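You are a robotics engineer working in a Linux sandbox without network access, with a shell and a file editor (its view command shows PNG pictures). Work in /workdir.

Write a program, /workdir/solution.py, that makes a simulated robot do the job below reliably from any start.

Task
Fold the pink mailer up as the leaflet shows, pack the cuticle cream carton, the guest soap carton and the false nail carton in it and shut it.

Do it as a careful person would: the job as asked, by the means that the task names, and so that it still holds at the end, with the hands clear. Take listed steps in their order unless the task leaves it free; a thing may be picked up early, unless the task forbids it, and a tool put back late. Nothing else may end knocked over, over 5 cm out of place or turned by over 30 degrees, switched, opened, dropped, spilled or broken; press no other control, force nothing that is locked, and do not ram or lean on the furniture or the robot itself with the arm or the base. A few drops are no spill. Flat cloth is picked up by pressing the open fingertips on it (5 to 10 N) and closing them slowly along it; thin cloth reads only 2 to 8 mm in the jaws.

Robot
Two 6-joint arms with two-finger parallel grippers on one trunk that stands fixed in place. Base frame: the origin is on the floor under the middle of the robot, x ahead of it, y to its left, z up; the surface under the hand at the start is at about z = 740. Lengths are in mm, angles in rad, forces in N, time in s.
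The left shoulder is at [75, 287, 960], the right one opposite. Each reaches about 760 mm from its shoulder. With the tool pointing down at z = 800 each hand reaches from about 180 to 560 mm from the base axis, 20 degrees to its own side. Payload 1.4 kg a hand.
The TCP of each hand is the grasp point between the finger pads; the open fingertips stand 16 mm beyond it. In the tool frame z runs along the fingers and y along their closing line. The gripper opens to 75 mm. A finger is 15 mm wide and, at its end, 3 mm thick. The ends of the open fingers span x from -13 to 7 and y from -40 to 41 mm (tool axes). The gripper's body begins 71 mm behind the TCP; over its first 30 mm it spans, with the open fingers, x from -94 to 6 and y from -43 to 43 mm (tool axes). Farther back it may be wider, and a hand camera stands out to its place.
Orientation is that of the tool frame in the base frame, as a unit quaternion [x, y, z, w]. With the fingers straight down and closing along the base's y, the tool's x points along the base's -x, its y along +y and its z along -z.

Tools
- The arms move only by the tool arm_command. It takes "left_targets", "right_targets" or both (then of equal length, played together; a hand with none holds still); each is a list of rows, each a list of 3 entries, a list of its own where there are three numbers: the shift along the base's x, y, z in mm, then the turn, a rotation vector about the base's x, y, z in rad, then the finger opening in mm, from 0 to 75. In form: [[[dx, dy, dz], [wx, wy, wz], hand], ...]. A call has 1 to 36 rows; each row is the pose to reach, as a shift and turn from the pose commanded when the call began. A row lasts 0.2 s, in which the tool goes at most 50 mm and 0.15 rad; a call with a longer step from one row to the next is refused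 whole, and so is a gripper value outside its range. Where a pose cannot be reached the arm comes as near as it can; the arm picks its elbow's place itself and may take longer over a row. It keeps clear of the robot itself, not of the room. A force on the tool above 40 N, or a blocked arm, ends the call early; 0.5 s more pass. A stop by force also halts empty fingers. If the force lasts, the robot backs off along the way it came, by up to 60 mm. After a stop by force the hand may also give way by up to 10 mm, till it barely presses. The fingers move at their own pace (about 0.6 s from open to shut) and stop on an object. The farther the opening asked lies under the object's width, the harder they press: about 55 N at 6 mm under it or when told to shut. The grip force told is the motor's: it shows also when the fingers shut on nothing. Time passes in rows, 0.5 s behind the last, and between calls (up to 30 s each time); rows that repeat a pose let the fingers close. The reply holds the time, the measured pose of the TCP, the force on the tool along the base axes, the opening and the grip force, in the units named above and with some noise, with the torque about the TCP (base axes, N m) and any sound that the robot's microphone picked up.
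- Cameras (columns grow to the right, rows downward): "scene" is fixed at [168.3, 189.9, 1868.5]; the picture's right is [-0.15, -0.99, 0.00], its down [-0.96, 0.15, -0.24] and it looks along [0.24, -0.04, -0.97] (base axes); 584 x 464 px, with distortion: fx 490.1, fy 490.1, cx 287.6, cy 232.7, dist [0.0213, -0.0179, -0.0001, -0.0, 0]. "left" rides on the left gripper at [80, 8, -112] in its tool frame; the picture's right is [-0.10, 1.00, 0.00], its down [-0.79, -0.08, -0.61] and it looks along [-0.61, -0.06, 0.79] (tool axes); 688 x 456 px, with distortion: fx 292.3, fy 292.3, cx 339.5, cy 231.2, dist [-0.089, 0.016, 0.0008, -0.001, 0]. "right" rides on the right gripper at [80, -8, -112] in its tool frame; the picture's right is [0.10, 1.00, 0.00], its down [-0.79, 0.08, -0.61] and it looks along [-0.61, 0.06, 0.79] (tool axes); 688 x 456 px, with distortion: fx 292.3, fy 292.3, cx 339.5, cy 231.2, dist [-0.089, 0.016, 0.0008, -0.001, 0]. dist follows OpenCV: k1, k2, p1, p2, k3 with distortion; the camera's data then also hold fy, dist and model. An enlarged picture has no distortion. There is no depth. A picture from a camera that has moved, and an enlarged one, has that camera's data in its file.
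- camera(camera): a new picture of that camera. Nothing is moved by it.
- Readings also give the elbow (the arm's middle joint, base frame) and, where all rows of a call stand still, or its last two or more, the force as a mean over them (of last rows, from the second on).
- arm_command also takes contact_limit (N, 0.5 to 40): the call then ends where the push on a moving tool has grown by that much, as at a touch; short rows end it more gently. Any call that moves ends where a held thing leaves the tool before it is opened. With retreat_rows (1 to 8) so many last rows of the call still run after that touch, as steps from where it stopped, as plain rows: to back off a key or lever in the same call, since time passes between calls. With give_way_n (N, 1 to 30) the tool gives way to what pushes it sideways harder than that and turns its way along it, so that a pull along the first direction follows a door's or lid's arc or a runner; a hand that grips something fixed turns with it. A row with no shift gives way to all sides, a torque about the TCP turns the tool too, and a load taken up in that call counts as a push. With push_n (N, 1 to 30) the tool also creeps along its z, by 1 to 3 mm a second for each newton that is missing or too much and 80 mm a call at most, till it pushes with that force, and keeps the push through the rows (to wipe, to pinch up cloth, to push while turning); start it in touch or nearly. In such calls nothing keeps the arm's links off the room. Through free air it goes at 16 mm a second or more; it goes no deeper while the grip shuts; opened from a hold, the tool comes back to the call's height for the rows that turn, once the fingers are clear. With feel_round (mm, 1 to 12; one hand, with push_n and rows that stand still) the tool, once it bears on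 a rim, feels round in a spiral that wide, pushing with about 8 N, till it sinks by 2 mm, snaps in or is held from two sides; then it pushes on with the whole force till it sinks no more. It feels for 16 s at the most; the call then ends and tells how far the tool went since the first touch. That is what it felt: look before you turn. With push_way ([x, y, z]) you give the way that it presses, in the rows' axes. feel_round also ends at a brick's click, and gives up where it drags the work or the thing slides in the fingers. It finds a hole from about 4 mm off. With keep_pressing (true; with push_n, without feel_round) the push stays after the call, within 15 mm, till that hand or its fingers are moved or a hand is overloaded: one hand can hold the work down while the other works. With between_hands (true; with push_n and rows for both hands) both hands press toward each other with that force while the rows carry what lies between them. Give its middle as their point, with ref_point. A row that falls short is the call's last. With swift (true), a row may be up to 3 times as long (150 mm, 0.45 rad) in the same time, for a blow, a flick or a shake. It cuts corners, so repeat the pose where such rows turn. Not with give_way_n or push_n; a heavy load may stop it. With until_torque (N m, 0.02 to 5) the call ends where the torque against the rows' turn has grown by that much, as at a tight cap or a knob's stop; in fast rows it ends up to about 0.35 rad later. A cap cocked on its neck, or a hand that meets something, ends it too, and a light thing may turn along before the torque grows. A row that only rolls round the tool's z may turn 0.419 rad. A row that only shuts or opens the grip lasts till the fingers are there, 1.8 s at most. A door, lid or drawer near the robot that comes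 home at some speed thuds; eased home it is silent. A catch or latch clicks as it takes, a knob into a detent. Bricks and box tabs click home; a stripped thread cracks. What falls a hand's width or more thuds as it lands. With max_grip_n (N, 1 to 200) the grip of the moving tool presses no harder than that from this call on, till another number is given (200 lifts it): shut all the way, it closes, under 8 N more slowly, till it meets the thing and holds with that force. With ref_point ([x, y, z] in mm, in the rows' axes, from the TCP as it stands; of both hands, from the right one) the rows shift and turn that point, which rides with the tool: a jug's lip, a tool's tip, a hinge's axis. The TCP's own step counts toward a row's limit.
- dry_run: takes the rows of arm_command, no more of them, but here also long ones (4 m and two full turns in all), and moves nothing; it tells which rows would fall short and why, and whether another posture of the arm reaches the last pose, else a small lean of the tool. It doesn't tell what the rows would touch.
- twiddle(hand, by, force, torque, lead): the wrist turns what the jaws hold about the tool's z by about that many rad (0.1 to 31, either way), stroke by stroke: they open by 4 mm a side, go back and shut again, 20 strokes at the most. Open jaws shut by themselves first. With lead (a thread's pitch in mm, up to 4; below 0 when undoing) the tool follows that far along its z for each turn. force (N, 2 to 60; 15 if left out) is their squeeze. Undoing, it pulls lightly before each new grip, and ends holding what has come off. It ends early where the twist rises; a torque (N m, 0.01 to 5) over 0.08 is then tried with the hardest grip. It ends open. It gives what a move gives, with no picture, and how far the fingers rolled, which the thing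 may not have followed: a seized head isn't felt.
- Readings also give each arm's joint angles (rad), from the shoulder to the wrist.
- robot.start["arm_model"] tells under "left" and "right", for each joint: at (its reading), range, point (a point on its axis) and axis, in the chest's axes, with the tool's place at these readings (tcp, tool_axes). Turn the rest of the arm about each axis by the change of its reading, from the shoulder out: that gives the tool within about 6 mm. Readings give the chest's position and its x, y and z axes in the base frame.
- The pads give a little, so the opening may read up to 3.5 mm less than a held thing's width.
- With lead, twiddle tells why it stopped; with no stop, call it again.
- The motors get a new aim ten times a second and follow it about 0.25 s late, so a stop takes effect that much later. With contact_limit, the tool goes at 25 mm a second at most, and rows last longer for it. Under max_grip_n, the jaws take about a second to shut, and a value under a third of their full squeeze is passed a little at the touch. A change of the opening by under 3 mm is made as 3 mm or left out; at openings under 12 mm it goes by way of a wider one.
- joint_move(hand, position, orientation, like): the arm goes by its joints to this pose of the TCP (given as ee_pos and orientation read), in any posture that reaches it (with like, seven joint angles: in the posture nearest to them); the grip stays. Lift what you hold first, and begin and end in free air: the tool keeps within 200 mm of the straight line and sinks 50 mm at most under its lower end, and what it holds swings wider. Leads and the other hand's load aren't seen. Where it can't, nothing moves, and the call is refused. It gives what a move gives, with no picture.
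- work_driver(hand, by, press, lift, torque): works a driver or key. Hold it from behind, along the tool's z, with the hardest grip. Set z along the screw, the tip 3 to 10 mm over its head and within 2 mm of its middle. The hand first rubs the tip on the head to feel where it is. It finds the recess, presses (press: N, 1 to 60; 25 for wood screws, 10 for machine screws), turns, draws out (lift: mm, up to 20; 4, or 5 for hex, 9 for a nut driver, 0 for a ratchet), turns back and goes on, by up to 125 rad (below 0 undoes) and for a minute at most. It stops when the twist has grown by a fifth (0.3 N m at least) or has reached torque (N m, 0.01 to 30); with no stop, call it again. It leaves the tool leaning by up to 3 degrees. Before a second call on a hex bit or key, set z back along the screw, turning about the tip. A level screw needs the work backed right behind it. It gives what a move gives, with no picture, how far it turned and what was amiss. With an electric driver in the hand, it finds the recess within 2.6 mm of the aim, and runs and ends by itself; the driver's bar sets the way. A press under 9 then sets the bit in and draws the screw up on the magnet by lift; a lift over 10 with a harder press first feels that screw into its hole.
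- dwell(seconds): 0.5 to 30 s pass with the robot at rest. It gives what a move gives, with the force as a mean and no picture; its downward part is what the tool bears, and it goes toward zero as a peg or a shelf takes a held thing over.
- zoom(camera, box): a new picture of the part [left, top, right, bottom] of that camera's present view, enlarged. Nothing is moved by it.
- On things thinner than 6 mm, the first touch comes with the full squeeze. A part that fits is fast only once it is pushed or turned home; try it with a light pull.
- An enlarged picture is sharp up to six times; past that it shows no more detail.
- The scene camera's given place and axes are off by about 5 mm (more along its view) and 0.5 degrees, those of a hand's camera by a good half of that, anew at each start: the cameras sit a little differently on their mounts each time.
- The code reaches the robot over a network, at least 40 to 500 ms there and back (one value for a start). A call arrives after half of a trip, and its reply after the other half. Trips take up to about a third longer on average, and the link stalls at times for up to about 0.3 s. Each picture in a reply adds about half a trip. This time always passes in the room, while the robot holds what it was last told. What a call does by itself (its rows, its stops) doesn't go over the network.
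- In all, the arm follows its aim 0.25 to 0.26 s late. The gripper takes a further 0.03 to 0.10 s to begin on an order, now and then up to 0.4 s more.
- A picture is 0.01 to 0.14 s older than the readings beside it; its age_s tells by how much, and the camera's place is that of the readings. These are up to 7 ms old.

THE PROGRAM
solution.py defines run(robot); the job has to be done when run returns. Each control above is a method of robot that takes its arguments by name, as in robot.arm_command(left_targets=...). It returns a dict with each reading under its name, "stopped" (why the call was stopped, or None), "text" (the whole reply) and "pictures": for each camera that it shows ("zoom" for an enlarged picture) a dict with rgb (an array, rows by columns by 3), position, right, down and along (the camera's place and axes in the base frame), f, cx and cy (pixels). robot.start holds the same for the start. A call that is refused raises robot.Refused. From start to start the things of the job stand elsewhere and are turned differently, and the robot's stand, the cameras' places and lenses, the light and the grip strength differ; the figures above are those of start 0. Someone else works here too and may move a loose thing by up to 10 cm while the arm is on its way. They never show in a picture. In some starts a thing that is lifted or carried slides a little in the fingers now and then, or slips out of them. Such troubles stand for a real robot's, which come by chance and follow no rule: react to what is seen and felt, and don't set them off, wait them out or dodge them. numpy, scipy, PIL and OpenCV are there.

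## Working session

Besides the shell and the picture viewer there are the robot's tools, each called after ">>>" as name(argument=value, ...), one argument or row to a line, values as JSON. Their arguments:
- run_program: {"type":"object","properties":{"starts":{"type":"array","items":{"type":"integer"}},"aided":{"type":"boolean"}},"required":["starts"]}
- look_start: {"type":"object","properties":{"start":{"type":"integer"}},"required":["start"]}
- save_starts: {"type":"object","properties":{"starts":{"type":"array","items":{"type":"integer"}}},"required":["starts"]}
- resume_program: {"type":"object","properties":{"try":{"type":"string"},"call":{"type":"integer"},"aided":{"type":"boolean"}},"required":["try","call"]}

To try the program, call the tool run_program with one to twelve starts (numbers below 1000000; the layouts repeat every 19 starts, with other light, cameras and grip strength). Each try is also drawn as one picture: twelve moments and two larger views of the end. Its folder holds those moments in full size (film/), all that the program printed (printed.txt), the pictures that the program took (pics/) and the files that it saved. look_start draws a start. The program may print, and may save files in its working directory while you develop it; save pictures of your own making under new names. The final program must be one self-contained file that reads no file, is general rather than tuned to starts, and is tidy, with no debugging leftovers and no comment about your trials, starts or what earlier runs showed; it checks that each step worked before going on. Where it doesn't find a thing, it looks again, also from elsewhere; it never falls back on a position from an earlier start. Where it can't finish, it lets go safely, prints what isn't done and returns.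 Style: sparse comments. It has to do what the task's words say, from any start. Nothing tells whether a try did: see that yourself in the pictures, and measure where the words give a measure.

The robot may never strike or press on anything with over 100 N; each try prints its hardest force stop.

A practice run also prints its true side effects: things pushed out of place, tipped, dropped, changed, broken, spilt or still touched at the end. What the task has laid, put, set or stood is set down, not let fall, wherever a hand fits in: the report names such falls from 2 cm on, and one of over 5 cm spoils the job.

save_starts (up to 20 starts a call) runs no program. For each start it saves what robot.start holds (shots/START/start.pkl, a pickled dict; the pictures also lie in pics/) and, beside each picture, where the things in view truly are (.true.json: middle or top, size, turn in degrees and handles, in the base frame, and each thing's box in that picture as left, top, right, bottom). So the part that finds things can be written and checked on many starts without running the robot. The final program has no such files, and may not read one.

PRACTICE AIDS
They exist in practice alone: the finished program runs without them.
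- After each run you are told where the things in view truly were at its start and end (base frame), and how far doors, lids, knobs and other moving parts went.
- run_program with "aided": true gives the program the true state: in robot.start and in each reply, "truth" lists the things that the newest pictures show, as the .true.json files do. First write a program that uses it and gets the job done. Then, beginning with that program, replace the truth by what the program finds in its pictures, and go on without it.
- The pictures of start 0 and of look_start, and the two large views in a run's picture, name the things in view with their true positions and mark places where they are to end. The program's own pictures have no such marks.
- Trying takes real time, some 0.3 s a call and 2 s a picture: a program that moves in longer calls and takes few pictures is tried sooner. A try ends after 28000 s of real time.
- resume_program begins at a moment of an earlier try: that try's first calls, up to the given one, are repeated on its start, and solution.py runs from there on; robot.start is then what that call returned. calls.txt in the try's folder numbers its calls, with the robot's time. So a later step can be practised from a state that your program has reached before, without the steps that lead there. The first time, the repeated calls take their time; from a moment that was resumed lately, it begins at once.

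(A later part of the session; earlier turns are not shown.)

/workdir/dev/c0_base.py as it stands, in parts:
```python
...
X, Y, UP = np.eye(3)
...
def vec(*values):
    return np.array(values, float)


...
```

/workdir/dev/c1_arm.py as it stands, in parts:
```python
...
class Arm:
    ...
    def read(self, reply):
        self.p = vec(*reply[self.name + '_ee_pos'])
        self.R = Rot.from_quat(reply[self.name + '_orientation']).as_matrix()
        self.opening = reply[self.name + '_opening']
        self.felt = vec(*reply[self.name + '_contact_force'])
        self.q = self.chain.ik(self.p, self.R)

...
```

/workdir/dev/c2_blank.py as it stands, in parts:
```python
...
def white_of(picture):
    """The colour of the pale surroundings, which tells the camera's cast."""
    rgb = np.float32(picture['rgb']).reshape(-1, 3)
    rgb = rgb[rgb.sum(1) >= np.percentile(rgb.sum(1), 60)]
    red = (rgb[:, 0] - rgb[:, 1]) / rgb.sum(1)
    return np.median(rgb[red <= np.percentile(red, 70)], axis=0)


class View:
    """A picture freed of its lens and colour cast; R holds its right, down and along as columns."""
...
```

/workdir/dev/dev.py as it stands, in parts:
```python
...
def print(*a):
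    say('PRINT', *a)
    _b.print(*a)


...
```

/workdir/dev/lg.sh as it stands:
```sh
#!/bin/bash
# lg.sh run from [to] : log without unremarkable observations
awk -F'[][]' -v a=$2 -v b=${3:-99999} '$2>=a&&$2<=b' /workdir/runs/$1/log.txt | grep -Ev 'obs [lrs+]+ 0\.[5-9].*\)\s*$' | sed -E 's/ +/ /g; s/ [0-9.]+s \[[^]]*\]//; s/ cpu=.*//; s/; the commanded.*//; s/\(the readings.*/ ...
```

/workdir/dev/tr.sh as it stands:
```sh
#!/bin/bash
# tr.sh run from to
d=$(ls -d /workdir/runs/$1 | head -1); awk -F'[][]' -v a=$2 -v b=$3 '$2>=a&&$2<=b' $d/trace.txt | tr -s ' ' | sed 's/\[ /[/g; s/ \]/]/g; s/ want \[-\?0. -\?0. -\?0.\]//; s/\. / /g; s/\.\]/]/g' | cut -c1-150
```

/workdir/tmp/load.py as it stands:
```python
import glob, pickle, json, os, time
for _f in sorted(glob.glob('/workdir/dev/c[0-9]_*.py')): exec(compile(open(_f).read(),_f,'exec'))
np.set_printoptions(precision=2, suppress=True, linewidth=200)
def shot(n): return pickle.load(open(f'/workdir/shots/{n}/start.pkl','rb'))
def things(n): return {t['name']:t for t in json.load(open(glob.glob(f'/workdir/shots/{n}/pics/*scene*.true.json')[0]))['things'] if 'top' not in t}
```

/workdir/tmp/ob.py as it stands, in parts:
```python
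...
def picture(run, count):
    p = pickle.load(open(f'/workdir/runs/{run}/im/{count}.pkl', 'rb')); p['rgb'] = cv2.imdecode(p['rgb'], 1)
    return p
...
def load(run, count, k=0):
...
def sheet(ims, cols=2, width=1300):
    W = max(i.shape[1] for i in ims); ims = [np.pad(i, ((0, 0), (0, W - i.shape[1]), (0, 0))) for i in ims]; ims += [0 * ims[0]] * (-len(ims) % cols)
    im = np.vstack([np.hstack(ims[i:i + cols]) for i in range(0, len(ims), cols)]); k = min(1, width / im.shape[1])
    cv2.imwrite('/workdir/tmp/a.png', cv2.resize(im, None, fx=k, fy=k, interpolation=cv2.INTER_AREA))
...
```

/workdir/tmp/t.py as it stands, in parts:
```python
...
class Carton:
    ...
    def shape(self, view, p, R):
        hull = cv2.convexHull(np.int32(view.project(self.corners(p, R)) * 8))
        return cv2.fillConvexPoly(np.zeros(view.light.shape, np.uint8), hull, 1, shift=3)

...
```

```bash
cd /workdir; cat dev/dev.py; cat tmp/ob.py; cat dev/c7_strokes.py
```

```text
# ---------------- dev layer ----------------
import pickle as _pk, builtins as _b, time as _time, os as _os, traceback as _tb, sys as _sys
np.set_printoptions(precision=1, suppress=True, linewidth=200)
_log, _trace = open('log.txt', 'w'), open('trace.txt', 'w')
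_S = dict(count=0, job=None, t=0, share=0)
TRUTH = {}
SHORT = {'front wall': 'front', 'back wall': 'back', 'lid': 'lid', 'tuck flap': 'flap'}
for _s, _T in (('left', 'L'), ('right', 'R')):
    SHORT.update({_s + ' front ear': 'fear' + _T, _s + ' back ear': 'bear' + _T, _s + ' lid wing': 'wing' + _T,
                  _s + ' outer wall': 'outer' + _T, _s + ' wall top': 'top' + _T, _s + ' inner wall': 'inner' + _T})


def say(*a):
    _b.print(f"[{_S['count']}]", *a, file=_log, flush=True)


def print(*a):
    say('PRINT', *a)
    _b.print(*a)


def _wrap(cls, name):
    def deco(f):
        old = getattr(cls, name)
        def new(self, *a, **k):
            return f(old, self, *a, **k)
        new.__name__ = name
        setattr(cls, name, new)
    return deco


@_wrap(Arms, 'call')
def _(old, self, control, **kw):
    r = old(self, control, **kw)
    _S['count'] += 1
    _S['t'] = r.get('time_s', _S['t'])
    if control in ('camera', 'zoom'):
        _os.makedirs('im', exist_ok=True)
        p = dict(r['pictures']['zoom' if control == 'zoom' else kw['camera']])
        p['rgb'] = cv2.imencode('.png', p['rgb'])[1]
        _pk.dump(p, open(f"im/{_S['count']}.pkl", 'wb'))
    for t in r.get('truth') or []:
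        if 'top' not in t:
            n = t['name'].replace('pink mailer ', '')
            TRUTH[SHORT.get(n, n)] = (_S['count'], t)
    w = _S['job']
    if w and control == 'arm_command':
        f, names = _sys._getframe(), []
        while f:
            if f.f_code.co_name not in ('_', 'new', 'move', 'swing', 'call') and len(names) < 2:
                names.append(f.f_code.co_name)
            f = f.f_back
        for a in self.both:
            if a.name + '_targets' in kw:
                n, Z = a.now(), rz(w.place[2])
                heard = [l for l in r['text'].split('\n') if 'heard' in l]
                _b.print(f"[{_S['count']}]", '<'.join(names), a.name[0],  'tip', w.local(n.tip), 'err', (n.tip - a.goal.tip) @ Z,
                         'want', a.goal.force @ Z, 'F', a.felt @ Z, 'g', a.opening, r['stopped'] or '', *heard, file=_trace, flush=True)
                if heard or r['stopped']:
                    say('  ', '<'.join(names), (r['stopped'] or '')[:70], *heard)
    return r


@_wrap(World, 'view')
def _(old, self, *a, **k):
    v = old(self, *a, **k)
    v.count = _S['count']
    return v


@_wrap(World, 'fit')
def _(old, self, *a):
    p, f = old(self, *a)
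    _S['share'], _S['fits'] = f.sum() / (p.sum() + 10), _S.get('fits', 0) + 1
    _S['lost'] = [n for n, i in BLANK.index.items() if f[i] < 0.35 * p[i] - 2 and self.spread(n)]
    return p, f


def _arms(w):
    return {a.name: {k: vars(v) if k == 'goal' else [vars(p) for p in v] if k == 'trail' else v
                     for k, v in vars(a).items() if k not in ('chain', 'error')} for a in w.arms.both}


def _state(w):
    return dict(count=_S['count'], x=w.x.copy(), C=w.C.copy(), seen=w.seen.copy(), jitter=w.jitter.copy(), arms=_arms(w),
                pinching=(w.left.pinching, w.right.pinching), cartons=[dict(vars(c)) for c in w.cartons], truth=dict(TRUTH),
                clicks=w.arms.clicks, tries={(k[0].__name__, *k[1:]): v for k, v in w.tries.items()},
                rest={k: v for k, v in vars(w).items() if k not in (
                    'x', 'C', 'seen', 'jitter', 'arms', 'left', 'right', 'cartons', 'tries', 'overview', 'place', 'angles')})


def _restore(w, s):
    w.x[:], w.C, w.seen, w.jitter, w.arms.clicks = s['x'], s['C'].copy(), s['seen'].copy(), s['jitter'], s['clicks']
    for a in w.arms.both:
        vars(a).update(s['arms'][a.name])
        a.goal, a.trail = Pose(**a.goal), [Pose(**p) for p in a.trail]
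    w.left.pinching, w.right.pinching = s['pinching']
    for c, v in zip(w.cartons, s['cartons']):
        vars(c).update(v)
    w.tries = {(getattr(w, k[0]), *k[1:]): v for k, v in s['tries'].items() if hasattr(w, k[0])}
    vars(w).update(s['rest'])
    TRUTH.update(s['truth'])
    _S['count'] = s['count']


def _compare(w, since, fix=False):
    out = []
    if 'pink mailer' in TRUTH and TRUTH['pink mailer'][0] >= since:
        m = TRUTH['pink mailer'][1]
        d = np.r_[w.place[:2] - m['centre'][:2], wrap(w.place[2] - m['yaw'] - 90)]
        out.append(f"d({d[0]:.0f},{d[1]:.0f},{d[2]:.1f})" + (f" TILT{m['tilt']}" if m['tilt'] > 1 else ''))
    for n in list(BLANK.index)[1:]:
        est, sd = w[n], w.spread(n)
        true = TRUTH[n][1]['now'] if n in TRUTH and TRUTH[n][0] >= since else None
        shown = _S.setdefault('shown', {})
        off = true is not None and abs(true - est) > 3
        if off or abs(est - shown.get(n, 0)) > 2.5:
            shown[n] = est
            out.append(f"{n}={est:.0f}~{sd:.0f}" + ('' if true is None else f"/{true:.0f}") + ('!' if off else ''))
        if fix and true is not None and abs(true - est) > 6 and sd:
            w.angles[BLANK.index[n]] = w.seen[3 + BLANK.index[n]] = true
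            out[-1] += 'FIX'
    return ' '.join(out)


@_wrap(World, 'observe')
def _(old, self, views, *a, **k):
    _os.makedirs('obs', exist_ok=True)
    state = _state(self)
    state.update(views=[(v.camera, v.count) for v in views], args=(a, k))
    t0, _S['fits'] = _time.process_time(), 0
    ok = old(self, views, *a, **k)
    state['after'] = self.x.copy()
    _pk.dump(state, open(f"obs/{_S['count']:04d}_{len(_os.listdir('obs'))}.pkl", 'wb'))
    say('  obs', '+'.join(v.camera[0] for v in views), f"{_S['share']:.2f}", '' if ok else 'REJECTED', f"{_time.process_time() - t0:.1f}s",
        self.place.round(), _compare(self, views[0].count, OVERRIDE and ok))
    _S['t2'] = _S.get('t2', 0) + (_S['fits'] > 1)
    return ok


for _name in ('locate', 'follow'):
    @_wrap(Carton, _name)
    def _(old, self, view, *a, **k):
        ok = old(self, view, *a, **k)
        true = TRUTH.get(self.name, (0, None))
        d = ''
        if ok and true[0] >= view.count:
            d = f"d{self.p - true[1]['centre']} {wrap(2 * (bearing(self.R[:, 0]) - true[1]['yaw'])) / 2:.0f} tilt {true[1]['tilt']}"
        say('  ', old.__name__, self.colour, view.camera, ok, d)
        return ok


for _name in ('drag', 'swivel', 'carry'):
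    @_wrap(Bench, _name)
    def _(old, self, *a):
        if old.__name__ != 'carry' or self.off(a[0], 12, 4):
            say('  ', old.__name__, *(np.round(v) for v in a))
        return old(self, *a)


@_wrap(Job, 'advance')
def _(old, self):
    _, choice, *arguments = self.steps[0]
    action = getattr(self, choice)(*arguments)
    if action:
        name = '_'.join([action[0].__name__, *map(str, action[1:])])
        _os.makedirs('ck', exist_ok=True)
        _pk.dump(_state(self), open(f"ck/{_S['count']:04d}_{name}.pkl", 'wb'))
        say('==', name, f"t={_S['t']:.0f} cpu={_time.process_time():.0f}")
        if STOP and re.match(STOP, name):
            raise SystemExit
    return old(self)


@_wrap(Hand, 'move')
def _(old, self, *poses, **k):
    caller = _sys._getframe(2).f_code.co_name
    if not (PROBE and re.match(PROBE, caller)):
        return old(self, *poses, **k)
    n = 4 if len(poses) > 7 else 1
    n = len(poses) if poses[0] is poses[-1] else n
    for i in range(0, len(poses), n):
        old(self, *poses[i:i + n], **k)
        count = _S['count']
        self.arms.call('camera', camera=self.name)
        self.arms.call('camera', camera='scene')
        side = 'L' if self.name == 'left' else 'R'
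        names = ['outer' + side, 'top' + side, 'inner' + side, 'fear' + side, 'bear' + side, 'wing' + side, 'front', 'back', 'lid', 'flap']
        say('  probe', caller, self.now().tip.round(), self.arm.felt.round(), self.arm.opening,
            *(f"{n[:2]}{TRUTH[n][1]['now']:.0f}" for n in names if n in TRUTH and TRUTH[n][0] > count))


class _Resumed:
    def __init__(self, robot, start):
        self._r, self.start = robot, start

    def __getattr__(self, name):
        return getattr(self._r, name)


def run(robot):
    if RESUME:
        robot = _Resumed(robot, _pk.load(open(_os.path.dirname(RESUME) + '/../start.pkl', 'rb')))
    _pk.dump(dict(robot.start), open('start.pkl', 'wb'))
    job = _S['job'] = Job(robot)
    try:
        if RESUME:
            steps = job.steps
            _restore(job, _pk.load(open(RESUME, 'rb')))
            job.steps = steps[-len(job.steps):]
            job.tries = {}
            while job.steps:
                job.advance()
        else:
            job.work()
    except Failed as trouble:
        print(f'Stopped: {trouble}. Not done: {"; ".join(step[0] for step in job.steps)}.')
    except SystemExit:
        return
    except Exception:
        say(_tb.format_exc())
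        raise
    job.clear()
    say('END', f"t={_S['t']:.0f} cpu={_time.process_time():.0f}")
import sys
exec(open('/workdir/tmp/load.py').read())
_d = open('/workdir/dev/dev.py').read()
_S = {}; TRUTH = {}
exec(_d[_d.index('def _restore'):_d.index("@_wrap(World, 'observe')")])
def picture(run, count):
    p = pickle.load(open(f'/workdir/runs/{run}/im/{count}.pkl', 'rb')); p['rgb'] = cv2.imdecode(p['rgb'], 1)
    return p
class R0: pass
_jobs = {}
def load(run, count, k=0):
    s = pickle.load(open(sorted(glob.glob(f'/workdir/runs/{run}/obs/{count:04d}_*'), key=lambda f: int(f.split('_')[-1][:-4]))[k], 'rb'))
    if run not in _jobs:
        r = R0(); r.start = pickle.load(open(f'/workdir/runs/{run}/start.pkl', 'rb')); _jobs[run] = Job(r)
    w = _jobs[run]; TRUTH.clear(); _restore(w, s); _S['shown'] = {n: w[n] for n in BLANK.index}
    views = []
    for cam, c in s['views']:
        pic = picture(run, c); w.arms.call = lambda *a, **k: {'pictures': {cam: pic}}
        v = w.view(cam); v.rgb = cv2.undistort(np.ascontiguousarray(pic['rgb'][:, :, ::-1]), np.r_[np.c_[np.diag(v.f), v.c], [UP]], vec(*pic.get('dist', np.zeros(5)))); v.count = c
        views.append(v)
    return w, views, s
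def draw(w, v):
    im = v.rgb.copy(); im[v.hidden > 0] = im[v.hidden > 0] * 0.6 + (60, 0, 0)
    own, pts, uv, across, _, plain = v.rim(*w.frames())
    for p, pl in zip(uv, plain): cv2.circle(im, tuple(np.int32(p * 8)), 10, (0, 200, 0) if pl else (0, 255, 255), -1, cv2.LINE_AA, 3)
    return cv2.resize(im, None, fx=456 / im.shape[0], fy=456 / im.shape[0])
def sheet(ims, cols=2, width=1300):
    W = max(i.shape[1] for i in ims); ims = [np.pad(i, ((0, 0), (0, W - i.shape[1]), (0, 0))) for i in ims]; ims += [0 * ims[0]] * (-len(ims) % cols)
    im = np.vstack([np.hstack(ims[i:i + cols]) for i in range(0, len(ims), cols)]); k = min(1, width / im.shape[1])
    cv2.imwrite('/workdir/tmp/a.png', cv2.resize(im, None, fx=k, fy=k, interpolation=cv2.INTER_AREA))
if __name__ == '__main__':
    ims = []
    for c in sys.argv[2:]:
        w, views, s = load(sys.argv[1], *map(int, c.split('.')))
        print('prior', {n: f'{w[n]:.0f}~{w.spread(n):.0f}' for n in BLANK.index if w[n] or w.spread(n)})
        ok = w.observe(views, *s['args'][0], **s['args'][1]); print(ok, w.place, _compare(w, views[0].count))
        ims += [draw(w, v) for v in views]
    sheet(ims)
class Arc:
    """The circle that a panel's edge follows about a level hinge, against a moment in N mm."""

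    def __init__(self, hinge, out, radius, moment=0.0):
        self.pivot, self.out, self.radius, self.moment = vec(*hinge, BOARD / 2), out, radius, moment

    def way(self, angle):
        return self.out * np.cos(np.radians(angle)) + UP * np.sin(np.radians(angle))

    def at(self, angle, short=0.0, behind=BOARD / 2):
        return self.pivot + (self.radius - short) * self.way(angle) - behind * self.way(angle + 90)

    def aimed(self, finger, lean, ahead=0.0):
        """A hand that closes in the arc's plane, that finger outermost, its tips swung inward by lean."""
        return turn(np.cross(UP, self.out), lean) @ aimed(bearing(self.out) - 90 * finger, ahead)


def peel(hand, arc, finger, lifts, inset, squeeze, ahead=0.0):
    """Pins a flat panel down at its hinge with one finger and levers its edge up with the other."""
    def pose(angle, grip, squeeze=0):
        return Pose(foot, arc.aimed(finger, 3 - angle, ahead), grip, -finger, -UP * 15, squeeze).resting()

    foot = arc.pivot - arc.out * inset + UP * BOARD / 2
    on = pose(0, 75).but(force=(0, 0, 0))
    hand.approach(on.but(UP * 40))
    hand.land(on, 15)
    foot = foot + hand.goal.tip - on.tip
    push, span = dict(push_n=20, push_way=[0, 0, -1]), arc.radius + inset
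    for lift in lifts:
        hand.move(*[pose(0, span, 20)] * 7, max_grip_n=squeeze, **push)
        hand.move(pose(lift, span, 20), speed=6, **push)
        hand.move(pose(lift / 2, span, 20), pose(lift / 3, 75), pose(lift / 3, 75), pose(0, 75), speed=3, **push)
    hand.leave(UP * 40)


def sweep(hand, arc, finger, start, top, end, leans, grips, bite, depth, gap=6):
    """Sets a pad against a raised edge, swings that over to `top` and lets it back as far as `end`."""
    def pose(angle, share, held):
        lean = np.interp(angle, *leans)
        push = arc.way(angle + 90) * arc.moment / arc.radius * share - arc.way(angle) * bite * ramp(angle, 70, 30) * held
        return Pose(arc.at(angle) - depth * arc.way(max(90 - lean, angle)), arc.aimed(finger, lean),
                    np.interp(angle, *grips), finger, push)

    first = pose(start, 0, 0).but(arc.out * gap)
    hand.approach(first.but(UP * 50))
    hand.move(first, first)
    hand.settle()
    hand.move(*[pose(start, 0.3, 0.8)] * 3, speed=6)
    hand.move(*(pose(a, ramp(a, start - 20, start + 20), 1) for a in np.linspace(start, top, 30)), speed=12)
    if end < top:
        hand.move(*(pose(a, ramp(a, end, top), 0) for a in np.linspace(top, end, 12)), speed=20)
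        hand.leave(arc.out * 6 + UP * (depth + 15))


def overbend(hand, pose, pushes):
    """Forces a wall over, step by step, until its ears give; then eases it back upright."""
    for angle, newtons in pushes:
        try:
            hand.move(pose(angle, newtons), speed=4)
        except Blocked:
            break
    hand.move(*(pose(a, 4.5 * ramp(a, 85, 160)) for a in np.linspace(angle, 79, 14)), speed=12)


def flat_way(angle):
    return heading(angle)[:2]


def on_side(outer, top, inner, r):
    """Width and height of a point on the inner wall's outside, r from its hinge."""
    angle = outer + top + inner
    return (vec(88.3, BOARD / 2) + 63.1 * flat_way(outer) + 6.6 * flat_way(outer + top) + r * flat_way(angle)
            - BOARD / 2 * flat_way(angle + 90))


def side_pose(s, at, lean, grip, finger, force=(0, 0)):
    """A hand that closes across a side wall, its tips swung inward by lean; finger 1 is the outer one."""
    x, ahead = (-18, 22 + 0.6 * max(0, lean - 28)) if s > 0 else (-12, 28)
    return Pose((x, s * at[0], at[1]), turn(-s * X, lean) @ aimed(0, ahead), grip, finger * s,
                (0, s * force[0], force[1]))


def lift_side(hand, s, outer, inner):
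    """Lifts a side flap upright by its peeled edge, so that it stays half raised."""
    def pose(angle, share, inward=0.0):
        angles = angle, 7 * share, inner + 9 * share
        slope = sum(angles)
        lean = np.interp(slope, (10, 80, 150), (32, 22, 30))
        at = on_side(*angles, 60.4) - np.interp(slope, (20, 90), (7, 15)) * flat_way(max(90 - lean, slope))
        return side_pose(s, at, lean, np.interp(slope, (30, 70), (50, 28)), 1,
                         1.3 * share * flat_way(slope + 90) - inward * flat_way(angle + 4))

    hook = pose(outer, 0, 2.5)
    on, level = hook.but(s * Y * 10, force=(0, 0, 0)), 0 * UP
    hand.approach(on.but(UP * 40))
    if hook.tip[2] < 14:
        on = on.but(-UP * on.tip[2]).resting()
        hand.land(on, 4)
        level = UP * (hand.goal.tip[2] - on.tip[2])
    hand.move(*[on.but(level + UP)] * 2)
    hand.settle()
    hand.move(*[hook.but(UP * (hand.goal.tip[2] - hook.tip[2]))] * 3, speed=5)
    hand.move(*(pose(a, ramp(a, outer, outer + 25), 2.5 * ramp(a, 45, 15)).but(level)
                for a in np.linspace(outer + 2, 88, 16)), speed=9)
    hand.move(*(pose(a, ramp(a, 42, 88)) for a in np.linspace(88, 36, 8)), speed=12)
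    hand.leave(s * Y * 25 + UP * 20)


def roll_side(hand, s, outer, top, inner):
    """Stands the outer wall up and rolls the inner one down, the other finger propping the outer wall.

    The push starts close to the two creases: farther out only the inner one would bend.
    """
    def pose(outer, top, inner, lean, force, r=15, grip=None):
        at = on_side(outer, top, inner, r)
        return side_pose(s, at, lean, grip or (91.2 - at[0]) / np.cos(np.radians(lean)), -1, force)

    first = pose(outer, top, inner, 55, (0, 0), grip=30)
    hand.approach(first.but(s * Y * 45 + UP * 22))
    hand.move(*[first.but(s * Y * 12)] * 2)
    hand.settle()
    rise = [pose(a, top + 3 * k, inner + 3 * k, 55, k * 1.8 * flat_way(a + 100), grip=30)
            for a, k in zip(np.linspace(outer, 89, 8), np.minimum(np.arange(8) / 3, 1))]
    curl = [pose(90, a, max(inner, 16) + a / 10, lean, force, r) for a, lean, force, r in (
        (22, 53, (-5, -3.5), 15), (45, 43, (-3.5, -5), 15), (68, 30, (-2.5, -5.5), 16), (90, 15, (-2.5, -5.5), 19))]
    for part in (rise, curl[:2], curl[2:],
                 [pose(90, 92, 45, 5, (-3, -4), 25), pose(90, 92, 60, 0, (-4, -3), 31)],
                 [pose(90, 92, 70, 0, (-5, -2), 34), pose(90, 92, 80, 0, (-6, -2), 36)]):
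        hand.move(*part, speed=6, max_grip_n=30)


def seat_side(hand, s):
    """Pinches the rolled wall low down, draws its tab into the slot and presses its top flat."""
    astride = side_pose(s, (80, 30), 0, 29, 0)
    hand.move(astride, astride, *[astride.but(-UP * 13)] * 2, speed=4)
    hand.settle()
    low = astride.but(s * Y * 5 - UP * 13, grip=0)
    hand.move(*[low] * 7, max_grip_n=36)
    for squeeze, sink in ((15, 4), (8, 7)):
        with suppress(Blocked):
            hand.move(hand.goal, hand.goal, *[low.but(-UP * sink, force=(0, s * 3, -1.6 * squeeze))] * 3,
                      speed=2, max_grip_n=squeeze)
    hand.move(hand.now().but(grip=0), *[hand.now().but(grip=30)] * 4)
    on = side_pose(s, (72, 66), 38, 0, 0).but(X * 10)
    hand.move(hand.goal.but(UP * 74), on.but(UP * 18), on.but(UP * 18))
    hand.move(on.but(UP * 7), on.but(UP * 7))
    hand.settle()
    hand.move(on, on.but(force=-UP * 10), speed=4)
    hand.move(on.but(-UP * 2, force=-UP * 19))
    hand.move(on.but(UP * 16), on.but(UP * 18, R=astride.R))
```

```bash
cd /workdir; ls runs | tail -5; bash dev/lg.sh 093_start16 815 860 | head -40; bash dev/tr.sh 093_start16 805 830
```

```text
092_start0
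093_start11
093_start16
093_start17
093_start5
[820] obs l+s 0.77 d(-7,-4,-0.8) lid=-4~0 wingL=94~1
[820] == shut t=1264
[834] PRINT Trying again: the robot refused: row 1 steps farther than a row can; nothing moved.
[841] obs l+s 0.84 d(-8,-4,-0.7) flap=53~1
[843] == shut t=1312
[843] PRINT Trying again: the robot refused: row 1 steps farther than a row can; nothing moved.
[850] == shut t=1336
[850] PRINT Trying again: the robot refused: row 1 steps farther than a row can; nothing moved.
[857] == shut t=1361
[857] PRINT Trying again: the robot refused: row 1 steps farther than a row can; nothing moved.
[805] track<fold_wing l tip [43.2 110.3 111.2] err [-0.3 0.4 0.4] want [-3 -1.1 0.1] F [5.3 3.1 -2.9] g 37.7 
[806] track<fold_wing l tip [31.7 106.4 110.2] err [-0.5 0.9 -0.3] want [-3.1 -2.6 -0] F [5.6 3.7 -2.4] g 37.7 
[807] track<fold_wing l tip [22.4 97.1 110.6] err [-1.7 -0.1 0.2] want [-2 -3.5 -0] F [3.8 5.6 -1.6] g 38.0 
[808] track<fold_wing l tip [20.3 87 114.9] err [-0.2 -0.8 3] want [-0.7 -3.9 0] F [3 5.1 -1.2] g 38.0 
[809] track<fold_wing l tip [24.1 76.3 117.9] err [0.7 -1.1 3.2] want [0.5 -4 -0.1] F [2.7 4 -1] g 38.0 
[810] track<fold_wing l tip [31.4 65.4 120] err [2.2 -1.4 3.4] want [1.7 -3.6 -0.4] F [-0.2 2.4 -1.3] g 38.2 
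[811] track<fold_wing l tip [38.2 57 119.8] err [4.2 -0.3 4] want [2.7 -2.8 -0.7] F [-0.3 1.5 1.1] g 38.2 
[812] fold_wing<advance l tip [55.7 44.2 113.2] err [-4.5 -0.8 3.5] F [-6.3 -0.1 2.9] g 7.0 
[813] fold_wing<advance l tip [63.3 166 114.2] err [3.1 1 4.5] F [-2.3 -2.4 0.7] g 39.3 
[814] go<survey l tip [-53.4 88.1 124.7] err [1.6 -1.9 -0.3] F [2.9 0.7 0.4] g 0.0 
[815] back_out<survey l tip [51.2 86.5 107.7] err [-0.9 -0.2 -2.1] F [-0.2 0.2 -1.3] g 37.7 
[816] back_out<survey l tip [81 182.8 133.9] err [1.2 2 -1] F [4.8 3 -1] g 37.7 
[817] go<survey l tip [-3.5 180.5 111.9] err [-0 -2.5 1.3] F [2.9 1 -0.5] g 5.2 
[818] go<survey l tip [-10.2 188.1 110.4] err [-0.2 -1.9 0.4] F [2.4 1.7 -0.3] g 0.5 
[821] go<approach l tip [-4.2 89.8 114.1] err [0.8 3.8 0.3] F [-2 -1 -0.8] g 0.5 
[824] approach<hold l tip [-4.2 88.2 113.3] err [0.8 2.2 -0.5] F [1.9 2.2 -1.3] g 0.5 
[825] settle<approach l tip [-5.2 86 113.5] err [-0.2 0 -0.3] F [3 1.7 -1] g 0.5 
[826] land<hold l tip [-6 87.2 78.1] err [-1 1.2 1.2] F [-0.7 -1 1.5] g 0.5 
[827] settle<land l tip [-5.3 87.1 76.7] err [-0.3 1.1 -0.1] F [0.1 -0.3 1] g 0.5 
[828] settle<land l tip [-4.9 86.7 76.6] err [0.1 0.7 -0.2] F [-0.1 0.1 1.1] g 0.5 
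[829] land<hold l tip [-4.5 85.4 69.2] err [0.5 -0.6 0.4] F [0.4 -0.2 2.4] g 0.5 
[830] land<hold l tip [-4.7 85.2 66.8] err [0.3 -0.8 -0.6] F [-0.9 0.8 2.6] g 0.5 
```

```bash
cd /workdir; ls runs/093_start16; sed -n '812,822p;832,845p' runs/093_start16/calls.txt | cut -c1-330; bash dev/tr.sh 093_start16 830 845; bash dev/tr.sh 093_start16 780 800
```

```text
calls.txt
ck
film
film.png
im
log.txt
obs
pics
printed.txt
solution.py
start.pkl
trace.txt
812 1228.4 s arm_command
813 1233.2 s arm_command
814 1239.5 s arm_command
815 1247.6 s arm_command
816 1253.8 s arm_command
817 1261.8 s arm_command
818 1264.0 s arm_command
819 1264.1 s camera
820 1264.3 s zoom
821 1267.5 s arm_command
822 1267.6 s camera
832 1276.1 s arm_command
833 1277.1 s arm_command
834 1279.3 s arm_command
835 1282.2 s arm_command
836 1287.7 s arm_command
837 1292.0 s arm_command
838 1297.6 s arm_command
839 1303.5 s arm_command
840 1303.6 s camera
841 1303.8 s zoom
842 1310.7 s arm_command
843 1311.7 s arm_command
844 1316.7 s arm_command
845 1322.0 s arm_command
[830] land<hold l tip [-4.7 85.2 66.8] err [0.3 -0.8 -0.6] F [-0.9 0.8 2.6] g 0.5 
[831] land<hold l tip [-4.7 84.1 66.2] err [0.3 -1.9 0.4] F [-0.9 0.6 4.6] g 0.5 
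[832] land<hold l tip [-4.7 83.6 66.1] err [0.3 -2.4 1.7] F [-1.5 1.7 5.3] g 0.5 
[833] land<hold l tip [-4.7 83.5 66.1] err [0.3 -2.5 3.2] F [-0.7 2.8 8.3] g 0.5 
[834] land<hold l tip [-4.4 86.2 64.4] err [-0.5 2.6 -2.5] want [0 0 -22] F [1.8 2.1 19.7] g 0.0 
[835] leave<free l tip [-0.2 84 108.7] err [4.2 -2.2 -0.7] F [0.2 0.2 -0.6] g 0.5 
[836] go<park l tip [-187.7 429.9 192] err [-3 -0 2] F [-3 -4.4 -0.9] g 74.9 
[837] go<survey l tip [-56.9 95.5 126.9] err [-1.9 5.5 1.9] F [3 -0.7 -0.2] g 24.2 
[838] back_out<survey l tip [-181.8 429.9 187.6] err [2.9 -0 -2.4] F [-1.3 -4.8 -1.6] g 72.8 
[839] go<survey l tip [-10.7 188.2 110.8] err [-0.7 -1.8 0.8] F [2.2 0.8 -0.2] g 0.0 
[842] go<park l tip [-183.6 431.4 191.2] err [1.1 1.4 1.2] F [-1.9 -5.3 -1.6] g 74.9 
[843] back_out<clear l tip [-183.6 431.5 191.3] err [1.1 1.5 1.3] F [-1.6 -5.3 -0.4] g 74.9 
[844] go<survey l tip [-54.4 94 124.9] err [0.6 4 -0.1] F [1 -0.2 -0.1] g 21.1 
[845] back_out<survey l tip [-157.2 417.9 189.3] err [1 2.2 0.5] F [-1.9 -4.7 -1.7] g 69.9 
[781] go<survey r tip [-71.2 -37.9 150.4] err [-1.2 2.1 0.4] F [-0.5 -5.1 -0.5] g 0.0 
[784] free<park l tip [-23.9 82.6 33.6] err [1.2 -0.2 0.1] F [1.9 0.9 -1.4] g 34.1 
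[785] leave<free l tip [-58.9 80.7 87.7] err [5.1 -1.9 2.2] F [2.1 0.7 0] g 34.1 
[786] go<park l tip [-187.2 428.9 188.8] err [-2.5 -0.8 -1.2] F [-0.9 -4.6 -1.6] g 74.9 
[787] go<approach r tip [-49.4 -6 73.5] err [2.1 -1 -0.5] F [-2.9 -5.4 0.1] g 22.9 
[790] approach<pinch r tip [-50.6 -5.2 73.9] err [0.9 -0.2 -0.1] F [0.4 1.8 0.7] g 22.9 
[791] pinch<hold_box r tip [-51.8 -8.3 24.3] err [-0.3 -3.3 0.3] F [0.2 -0.1 1.6] g 22.9 
[792] settle<pinch r tip [-50 -6.1 23.4] err [1.5 -1.1 -0.6] F [-1.9 -3.5 1.1] g 22.9 
[793] settle<pinch r tip [-51.1 -5 22.7] err [0.4 -0 -1.3] F [-1.3 -1.9 0.8] g 22.9 
[794] settle<pinch r tip [-51.5 -4.8 23] err [0 0.2 -1] F [0.3 -1.3 0.3] g 22.9 
[795] pinch<hold_box r tip [-51.1 -4.7 22.8] err [0.4 0.3 -1.2] F [-0.4 -1 1.2] g 2.3 
[796] hold_box<fold_wing r tip [-50.6 -7 21.3] err [0.5 -2.3 -1.4] want [2 -0 -20] F [-1.6 -3.9 24.3] g 2.3 
[797] go<approach l tip [80.9 180.7 133.6] err [0.9 -0.2 -1.3] F [2.3 1.8 -0.2] g 38.0 
[800] approach<fold_wing l tip [79.4 180.2 132.7] err [-0.6 -0.7 -2.2] F [0 0 -1.2] g 38.0 
```

```bash
cd /workdir; grep -n "locate\|follow\|== pack" runs/093_start5/log.txt | head -30;  grep -n "locate\|follow\|== pack" runs/093_start11/log.txt | head -24; grep -n "locate\|follow\|== pack" runs/093_start16/log.txt | head -30; cat dev/c3_world.py | sed -n 1,75p
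```

```text
3:[4]    locate green scene True d[-16.1  40.1  -0.5] 35 tilt 0
4:[5]    locate orange scene True d[-11.9   3.5   0. ] -6 tilt 0
5:[6]    locate purple scene True d[-10.4   1.   -0.5] -2 tilt 0
104:[667] == pack_0 t=1054 cpu=36
107:[685]    locate green right True d[-13.6  -0.6  -0.5] 1 tilt 0
108:[690]    locate green right True d[-10.6   2.1  -0.5] -1 tilt 0
110:[703]    follow green right True d[-8.9 -0.   1. ] -0 tilt 0
112:[720]    follow green right True d[-11.6   1.4  -0.2] 1 tilt 0
113:[720] == pack_1 t=1141 cpu=38
114:[725]    locate orange right True d[-10.2   0.5   0. ] 0 tilt 0
116:[736]    follow orange right True d[-8.7  0.7  2.7] 0 tilt 0
118:[746]    follow orange right True d[-8.7 12.1  0.3] 1 tilt 0
119:[746] == pack_2 t=1178 cpu=39
120:[748]    locate purple right False 
121:[750]    locate purple scene False 
122:[752]    locate purple right True d[-8.4  0.7 -0.5] 3 tilt 0
123:[757]    locate purple right False 
124:[759]    locate purple scene False 
125:[761]    locate purple right True d[-7.7  1.3 -0.5] 1 tilt 0
126:[766]    locate purple right False 
127:[768]    locate purple scene False 
128:[770]    locate purple right True d[-7.6  0.3 -0.5] 1 tilt 0
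129:[775]    locate purple right False 
130:[777]    locate purple scene False 
131:[779]    locate purple right True d[-8.7  0.1 -0.5] 1 tilt 0
132:[782]    locate purple scene False 
133:[784]    locate purple right True d[-7.8  0.8 -0.5] -1 tilt 0
137:[795] == pack_2 t=1288 cpu=44
138:[800]    locate purple right False 
139:[802]    locate purple scene False 
3:[4]    locate green scene True d[10.2  9.5 -0.5] 0 tilt 0
4:[5]    locate orange scene True d[9.9 8.7 0. ] 0 tilt 0
5:[6]    locate purple scene True d[ 9.1  8.9 -0.5] 2 tilt 0
109:[667] == pack_0 t=1129 cpu=38
112:[681]    locate green right True d[ 5.5  8.6 -0.5] 1 tilt 0
114:[692]    follow green right True d[10.8  6.4 -0.2] 0 tilt 1
116:[709]    follow green right True d[ 5.8  4.8 -0.2] -0 tilt 0
117:[709] == pack_1 t=1207 cpu=39
118:[714]    locate orange right True d[5.5 8.3 0. ] 1 tilt 0
120:[725]    follow orange right True d[10.6  8.2  0.3] 0 tilt 1
122:[735]    follow orange right True d[ 8.3 16.  -0.7] -1 tilt 0
123:[735] == pack_2 t=1248 cpu=40
124:[738]    locate purple right False 
125:[741]    locate purple scene True d[ 7.1  9.3 -0.5] 2 tilt 0
126:[744]    locate purple right False 
127:[747]    locate purple scene True d[ 7.   9.4 -0.5] 2 tilt 0
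128:[753]    locate purple right False 
129:[756]    locate purple scene True d[ 7.2  8.2 -0.5] 0 tilt 0
130:[762]    locate purple right False 
131:[765]    locate purple scene True d[ 7.   9.4 -0.5] 2 tilt 0
132:[768]    locate purple scene True d[ 7.   9.4 -0.5] 2 tilt 0
136:[778] == pack_2 t=1360 cpu=45
137:[784]    locate purple right False 
138:[787]    locate purple scene True d[ 7.1  8.2 -0.5] 0 tilt 0
3:[4]    locate green scene False 
4:[6]    locate green right True d[ 8.   1.5 -0.5] -2 tilt 0
5:[8]    locate orange scene True d[-22.7   9.2   0. ] -15 tilt 0
6:[9]    locate purple scene True d[-4.3 -6.3 -0.5] 0 tilt 0
102:[620] == pack_0 t=939 cpu=36
105:[634]    locate green right True d[-11.4   1.4  -0.5] -1 tilt 0
106:[637]    locate green right True d[-12.5  -0.   -0.5] 0 tilt 0
109:[650]    follow green right True d[-6.4 -8.5  6. ] -1 tilt 0
111:[665]    follow green right True d[-8.8 -0.1 -0.2] -2 tilt 0
112:[665] == pack_1 t=1008 cpu=39
113:[670]    locate orange right True d[-12.9  -0.    0. ] -1 tilt 0
115:[680]    follow orange right True d[-8.2 -4.4  5.3] -1 tilt 0
117:[690]    follow orange right True d[-7.7  4.9 -0.7] 2 tilt 0
118:[690] == pack_2 t=1043 cpu=40
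119:[695]    locate purple right True d[-12.6  -0.6  -0.5] 0 tilt 0
121:[708]    follow purple right True d[-4.8 -1.9 -0.6] -1 tilt 6
123:[718]    follow purple right True d[-4.5 18.5 -8.2] 3 tilt 13
class World:
    """What is known of the mailer and of the cameras' errors, as one Gaussian estimate."""

    SLOTS = {'place': slice(0, 3), 'angles': slice(3, 20), 'scene': slice(20, 26),
             'left': slice(26, 46), 'right': slice(46, 66)}

    def __init__(self, robot):
        self.arms = Arms(robot)
        self.whites = {camera: white_of(picture) for camera, picture in robot.start['pictures'].items()}
        self.overview = View(robot.start['pictures']['scene'], self.whites['scene'])
        self.x = np.zeros(66)
        self.place, self.angles = self.x[self.SLOTS['place']], self.x[self.SLOTS['angles']]
        for arm in self.arms.both:
            arm.error = self.x[self.SLOTS[arm.name]]
        self.forget()

    def forget(self):
        self.x[:] = 0
        self.C = np.diag(np.r_[np.zeros(20), np.radians([0.5] * 3), [6] * 3, Arm.SPREAD, Arm.SPREAD] ** 2)
        self.seen = self.x[:20].copy()
        self.jitter = np.r_[np.radians([0.12] * 3), [0.5] * 3]

    def freeze(self):
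        """Ends the calibration; what it has missed counts as noise from here on."""
        self.C[20:], self.C[:, 20:] = 0, 0
        self.jitter = self.jitter * 2

    def __getitem__(self, name):
        return self.angles[BLANK.index[name]]

    def spread(self, name):
        return np.sqrt(np.diag(self.C)[3 + BLANK.index[name]])

    def point(self, p):
        """From the mailer's axes, z above the table, to the base frame."""
        return vec(*self.place[:2], TABLE) + rz(self.place[2]) @ p

    def local(self, p):
        return (p - vec(*self.place[:2], TABLE)) @ rz(self.place[2])

    def frames(self, state=None):
        state = self.x[:20] if state is None else state
        R, t = BLANK.frames(state[3:])
        return rz(state[2]) @ R, t @ rz(state[2]).T + (state[0], state[1], TABLE)

    def on(self, panel, x, y, z=0.0, **angles):
        """A point of a panel, given as it lies flat, in the mailer's axes with some hinges at other angles."""
        R, t = BLANK.frames([angles.get(name, self[name]) for name in BLANK.index])
        return R[BLANK.index[panel]] @ (x, y, z) + t[BLANK.index[panel]]

    def expect(self, spread, **angles):
        for name, angle in angles.items():
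            self.angles[BLANK.index[name]] = angle
        self.doubt(**dict.fromkeys(angles, spread))

    def doubt(self, mm=0.0, **angles):
        """Forgets what a push may have changed."""
        self.C[range(3), range(3)] += vec(mm, mm, mm / 2) ** 2
        for name, spread in angles.items():
            i = 3 + BLANK.index[name]
            self.C[i, i] += spread ** 2

    def fix(self, **angles):
        """Sets hinges that can no longer move."""
        for name, angle in angles.items():
            i = 3 + BLANK.index[name]
            self.x[i] = self.seen[i] = angle
            self.C[i], self.C[:, i] = 0, 0

    def view(self, camera, centre=None, radius=0):
        """A new picture; of the scene camera, an enlarged one round a point if that is given."""
        if centre is None:
            picture = self.arms.call('camera', camera=camera)['pictures'][camera]
        else:
            whole = self.overview
```

```bash
cd /workdir; cat tmp/load.py; cat > tmp/cv.py <<'E'
import sys
exec(open('/workdir/tmp/ob.py').read().split("if __name__")[0])
ims=[]
for a in sys.argv[1:]:
    run,c,col=a.split(':'); pic=picture(run,int(c))
    st=pickle.load(open(f'/workdir/runs/{run}/start.pkl','rb'))
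    cam='right' if pic['rgb'].shape[1]==688 else 'scene'
    v=View(pic,white_of(st['pictures'][cam]))
    rgb=cv2.undistort(np.ascontiguousarray(pic['rgb'][:, :, ::-1]), np.r_[np.c_[np.diag(v.f), v.c], [UP]], vec(*pic.get('dist', np.zeros(5))))
    m=rgb.copy()
    cs=cv2.findContours(np.uint8(v.colours[col]),cv2.RETR_LIST,cv2.CHAIN_APPROX_NONE)[0]
    cv2.drawContours(m,cs,-1,(0,255,0),1)
    ims+=[m]
sheet(ims,2,1376)
E
python3 tmp/cv.py 093_start5:748:purple 093_start11:738:purple 093_start16:695:purple 093_start16:708:purple 093_start16:718:purple 093_start5:752:purple
```

```text
import glob, pickle, json, os, time
for _f in sorted(glob.glob('/workdir/dev/c[0-9]_*.py')): exec(compile(open(_f).read(),_f,'exec'))
np.set_printoptions(precision=2, suppress=True, linewidth=200)
def shot(n): return pickle.load(open(f'/workdir/shots/{n}/start.pkl','rb'))
def things(n): return {t['name']:t for t in json.load(open(glob.glob(f'/workdir/shots/{n}/pics/*scene*.true.json')[0]))['things'] if 'top' not in t}Traceback (most recent call last):
  File "/workdir/tmp/cv.py", line 14, in <module>
    sheet(ims,2,1376)
    ~~~~~^^^^^^^^^^^^
  File "<string>", line 29, in sheet
    return _nx.concatenate(arrs, 1, dtype=dtype, casting=casting)
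           ~~~~~~~~~~~~~~~^^^^^^^^^^^^^^^^^^^^^^^^^^^^^^^^^^^^^^^
ValueError: all the input array dimensions except for the concatenation axis must match exactly, but along dimension 0, the array at index 0 has size 456 and the array at index 1 has size 462
```

View /workdir/tmp/a.png

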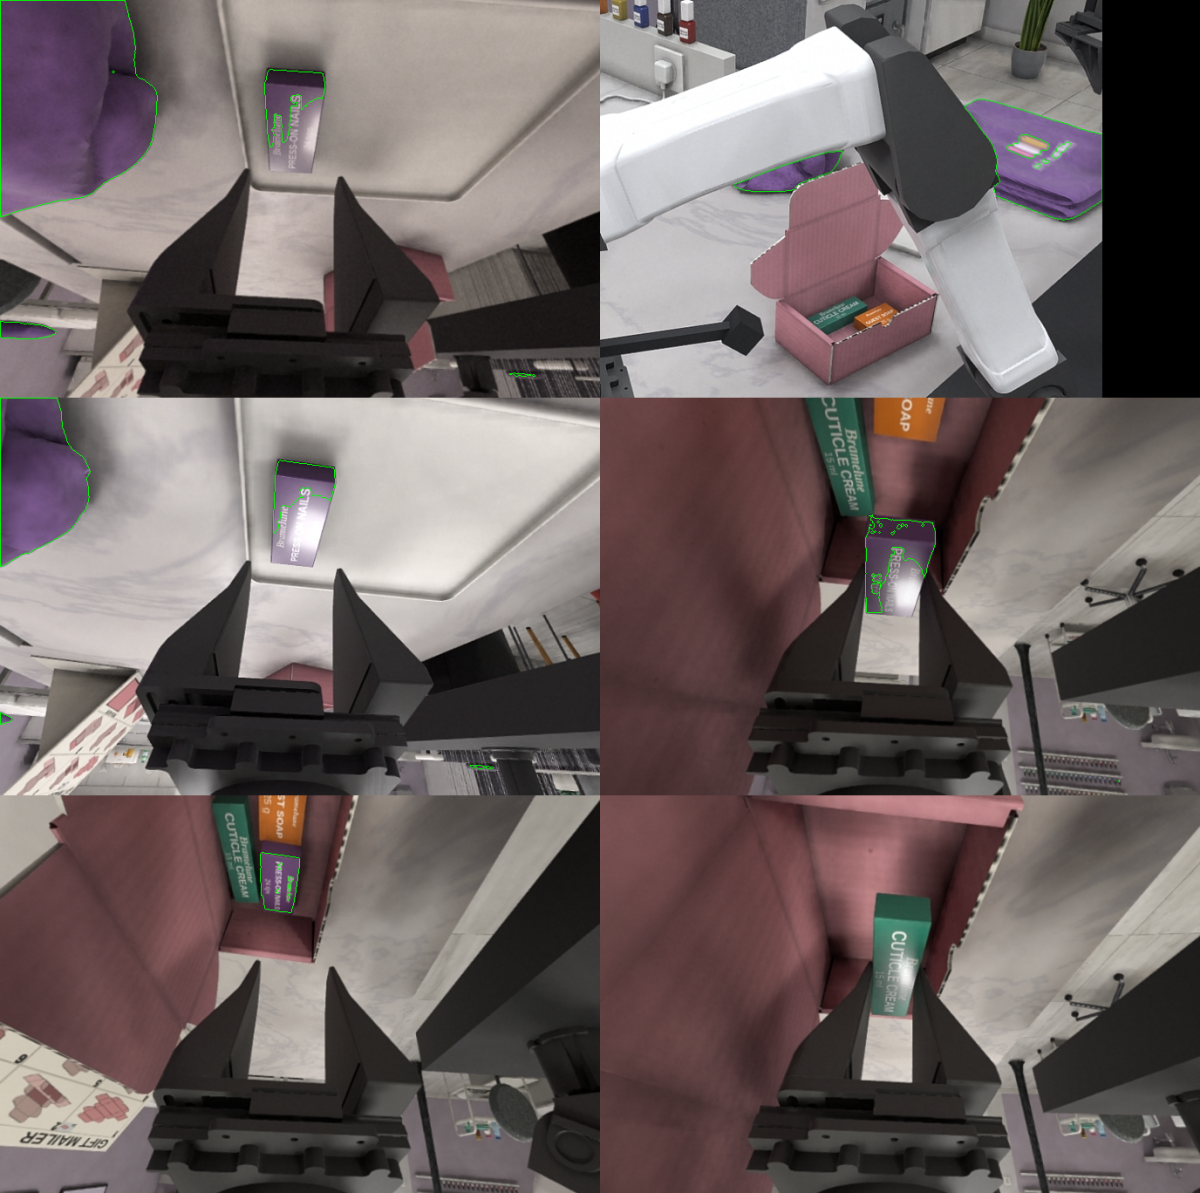

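```bash
cd /workdir; cat > tmp/cv2.py <<'E'
import sys
exec(open('/workdir/tmp/ob.py').read().split("if __name__")[0])
ims=[]
for a in sys.argv[1:]:
    run,c,x0,y0=a.split(':'); pic=picture(run,int(c)); x0=int(x0); y0=int(y0)
    st=pickle.load(open(f'/workdir/runs/{run}/start.pkl','rb'))
    w=white_of(st['pictures']['right'])
    v=View(pic,w)
    rgb=cv2.undistort(np.float32(pic['rgb']), np.r_[np.c_[np.diag(v.f), v.c], [UP]], vec(*pic.get('dist', np.zeros(5))))/w
    h,s,val=cv2.split(cv2.cvtColor(cv2.GaussianBlur(rgb,(3,3),0),cv2.COLOR_RGB2HSV))
    sl=np.s_[y0:y0+150,x0:x0+120]
    print(run,c,w)
    hue=cv2.cvtColor(np.dstack([h,np.clip(s*val*12,0,1),0*h+1]),cv2.COLOR_HSV2BGR)
    row=[np.clip(rgb[...,::-1]*200,0,255)[sl],hue[sl]*255, np.dstack([np.clip(val*160,0,255)]*3)[sl]]
    ims.append(np.hstack(row))
    for y in range(y0+10,y0+150,14): print(' '.join(f'{h[y,x]:3.0f}/{s[y,x]*val[y,x]*100:2.0f}/{val[y,x]:.1f}' for x in range(x0+10,x0+115,13)))
im=np.vstack([np.hstack(ims[i:i+2]) for i in range(0,len(ims),2)])
cv2.imwrite('/workdir/tmp/a.png',cv2.resize(np.uint8(im),None,fx=1.8,fy=1.8))
E
python3 tmp/cv2.py 093_start5:748:280:65 093_start11:738:280:65 093_start16:708:285:120 093_start16:718:270:20
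```

```text
Traceback (most recent call last):
  File "/workdir/tmp/cv2.py", line 2, in <module>
    exec(open('/workdir/tmp/ob.py').read().split("if __name__")[0])
    ~~~~^^^^^^^^^^^^^^^^^^^^^^^^^^^^^^^^^^^^^^^^^^^^^^^^^^^^^^^^^^^
  File "<string>", line 2, in <module>
  File "<string>", line 2, in <module>
  File "/workdir/dev/c0_base.py", line 7, in <module>
    import cv2
  File "/workdir/tmp/cv2.py", line 5, in <module>
    run,c,x0,y0=a.split(':'); pic=picture(run,int(c)); x0=int(x0); y0=int(y0)
                                  ~~~~~~~^^^^^^^^^^^^
  File "<string>", line 7, in picture
AttributeError: module 'cv2' has no attribute 'imdecode' (consider renaming '/workdir/tmp/cv2.py' if it has the same name as a library you intended to import)
```

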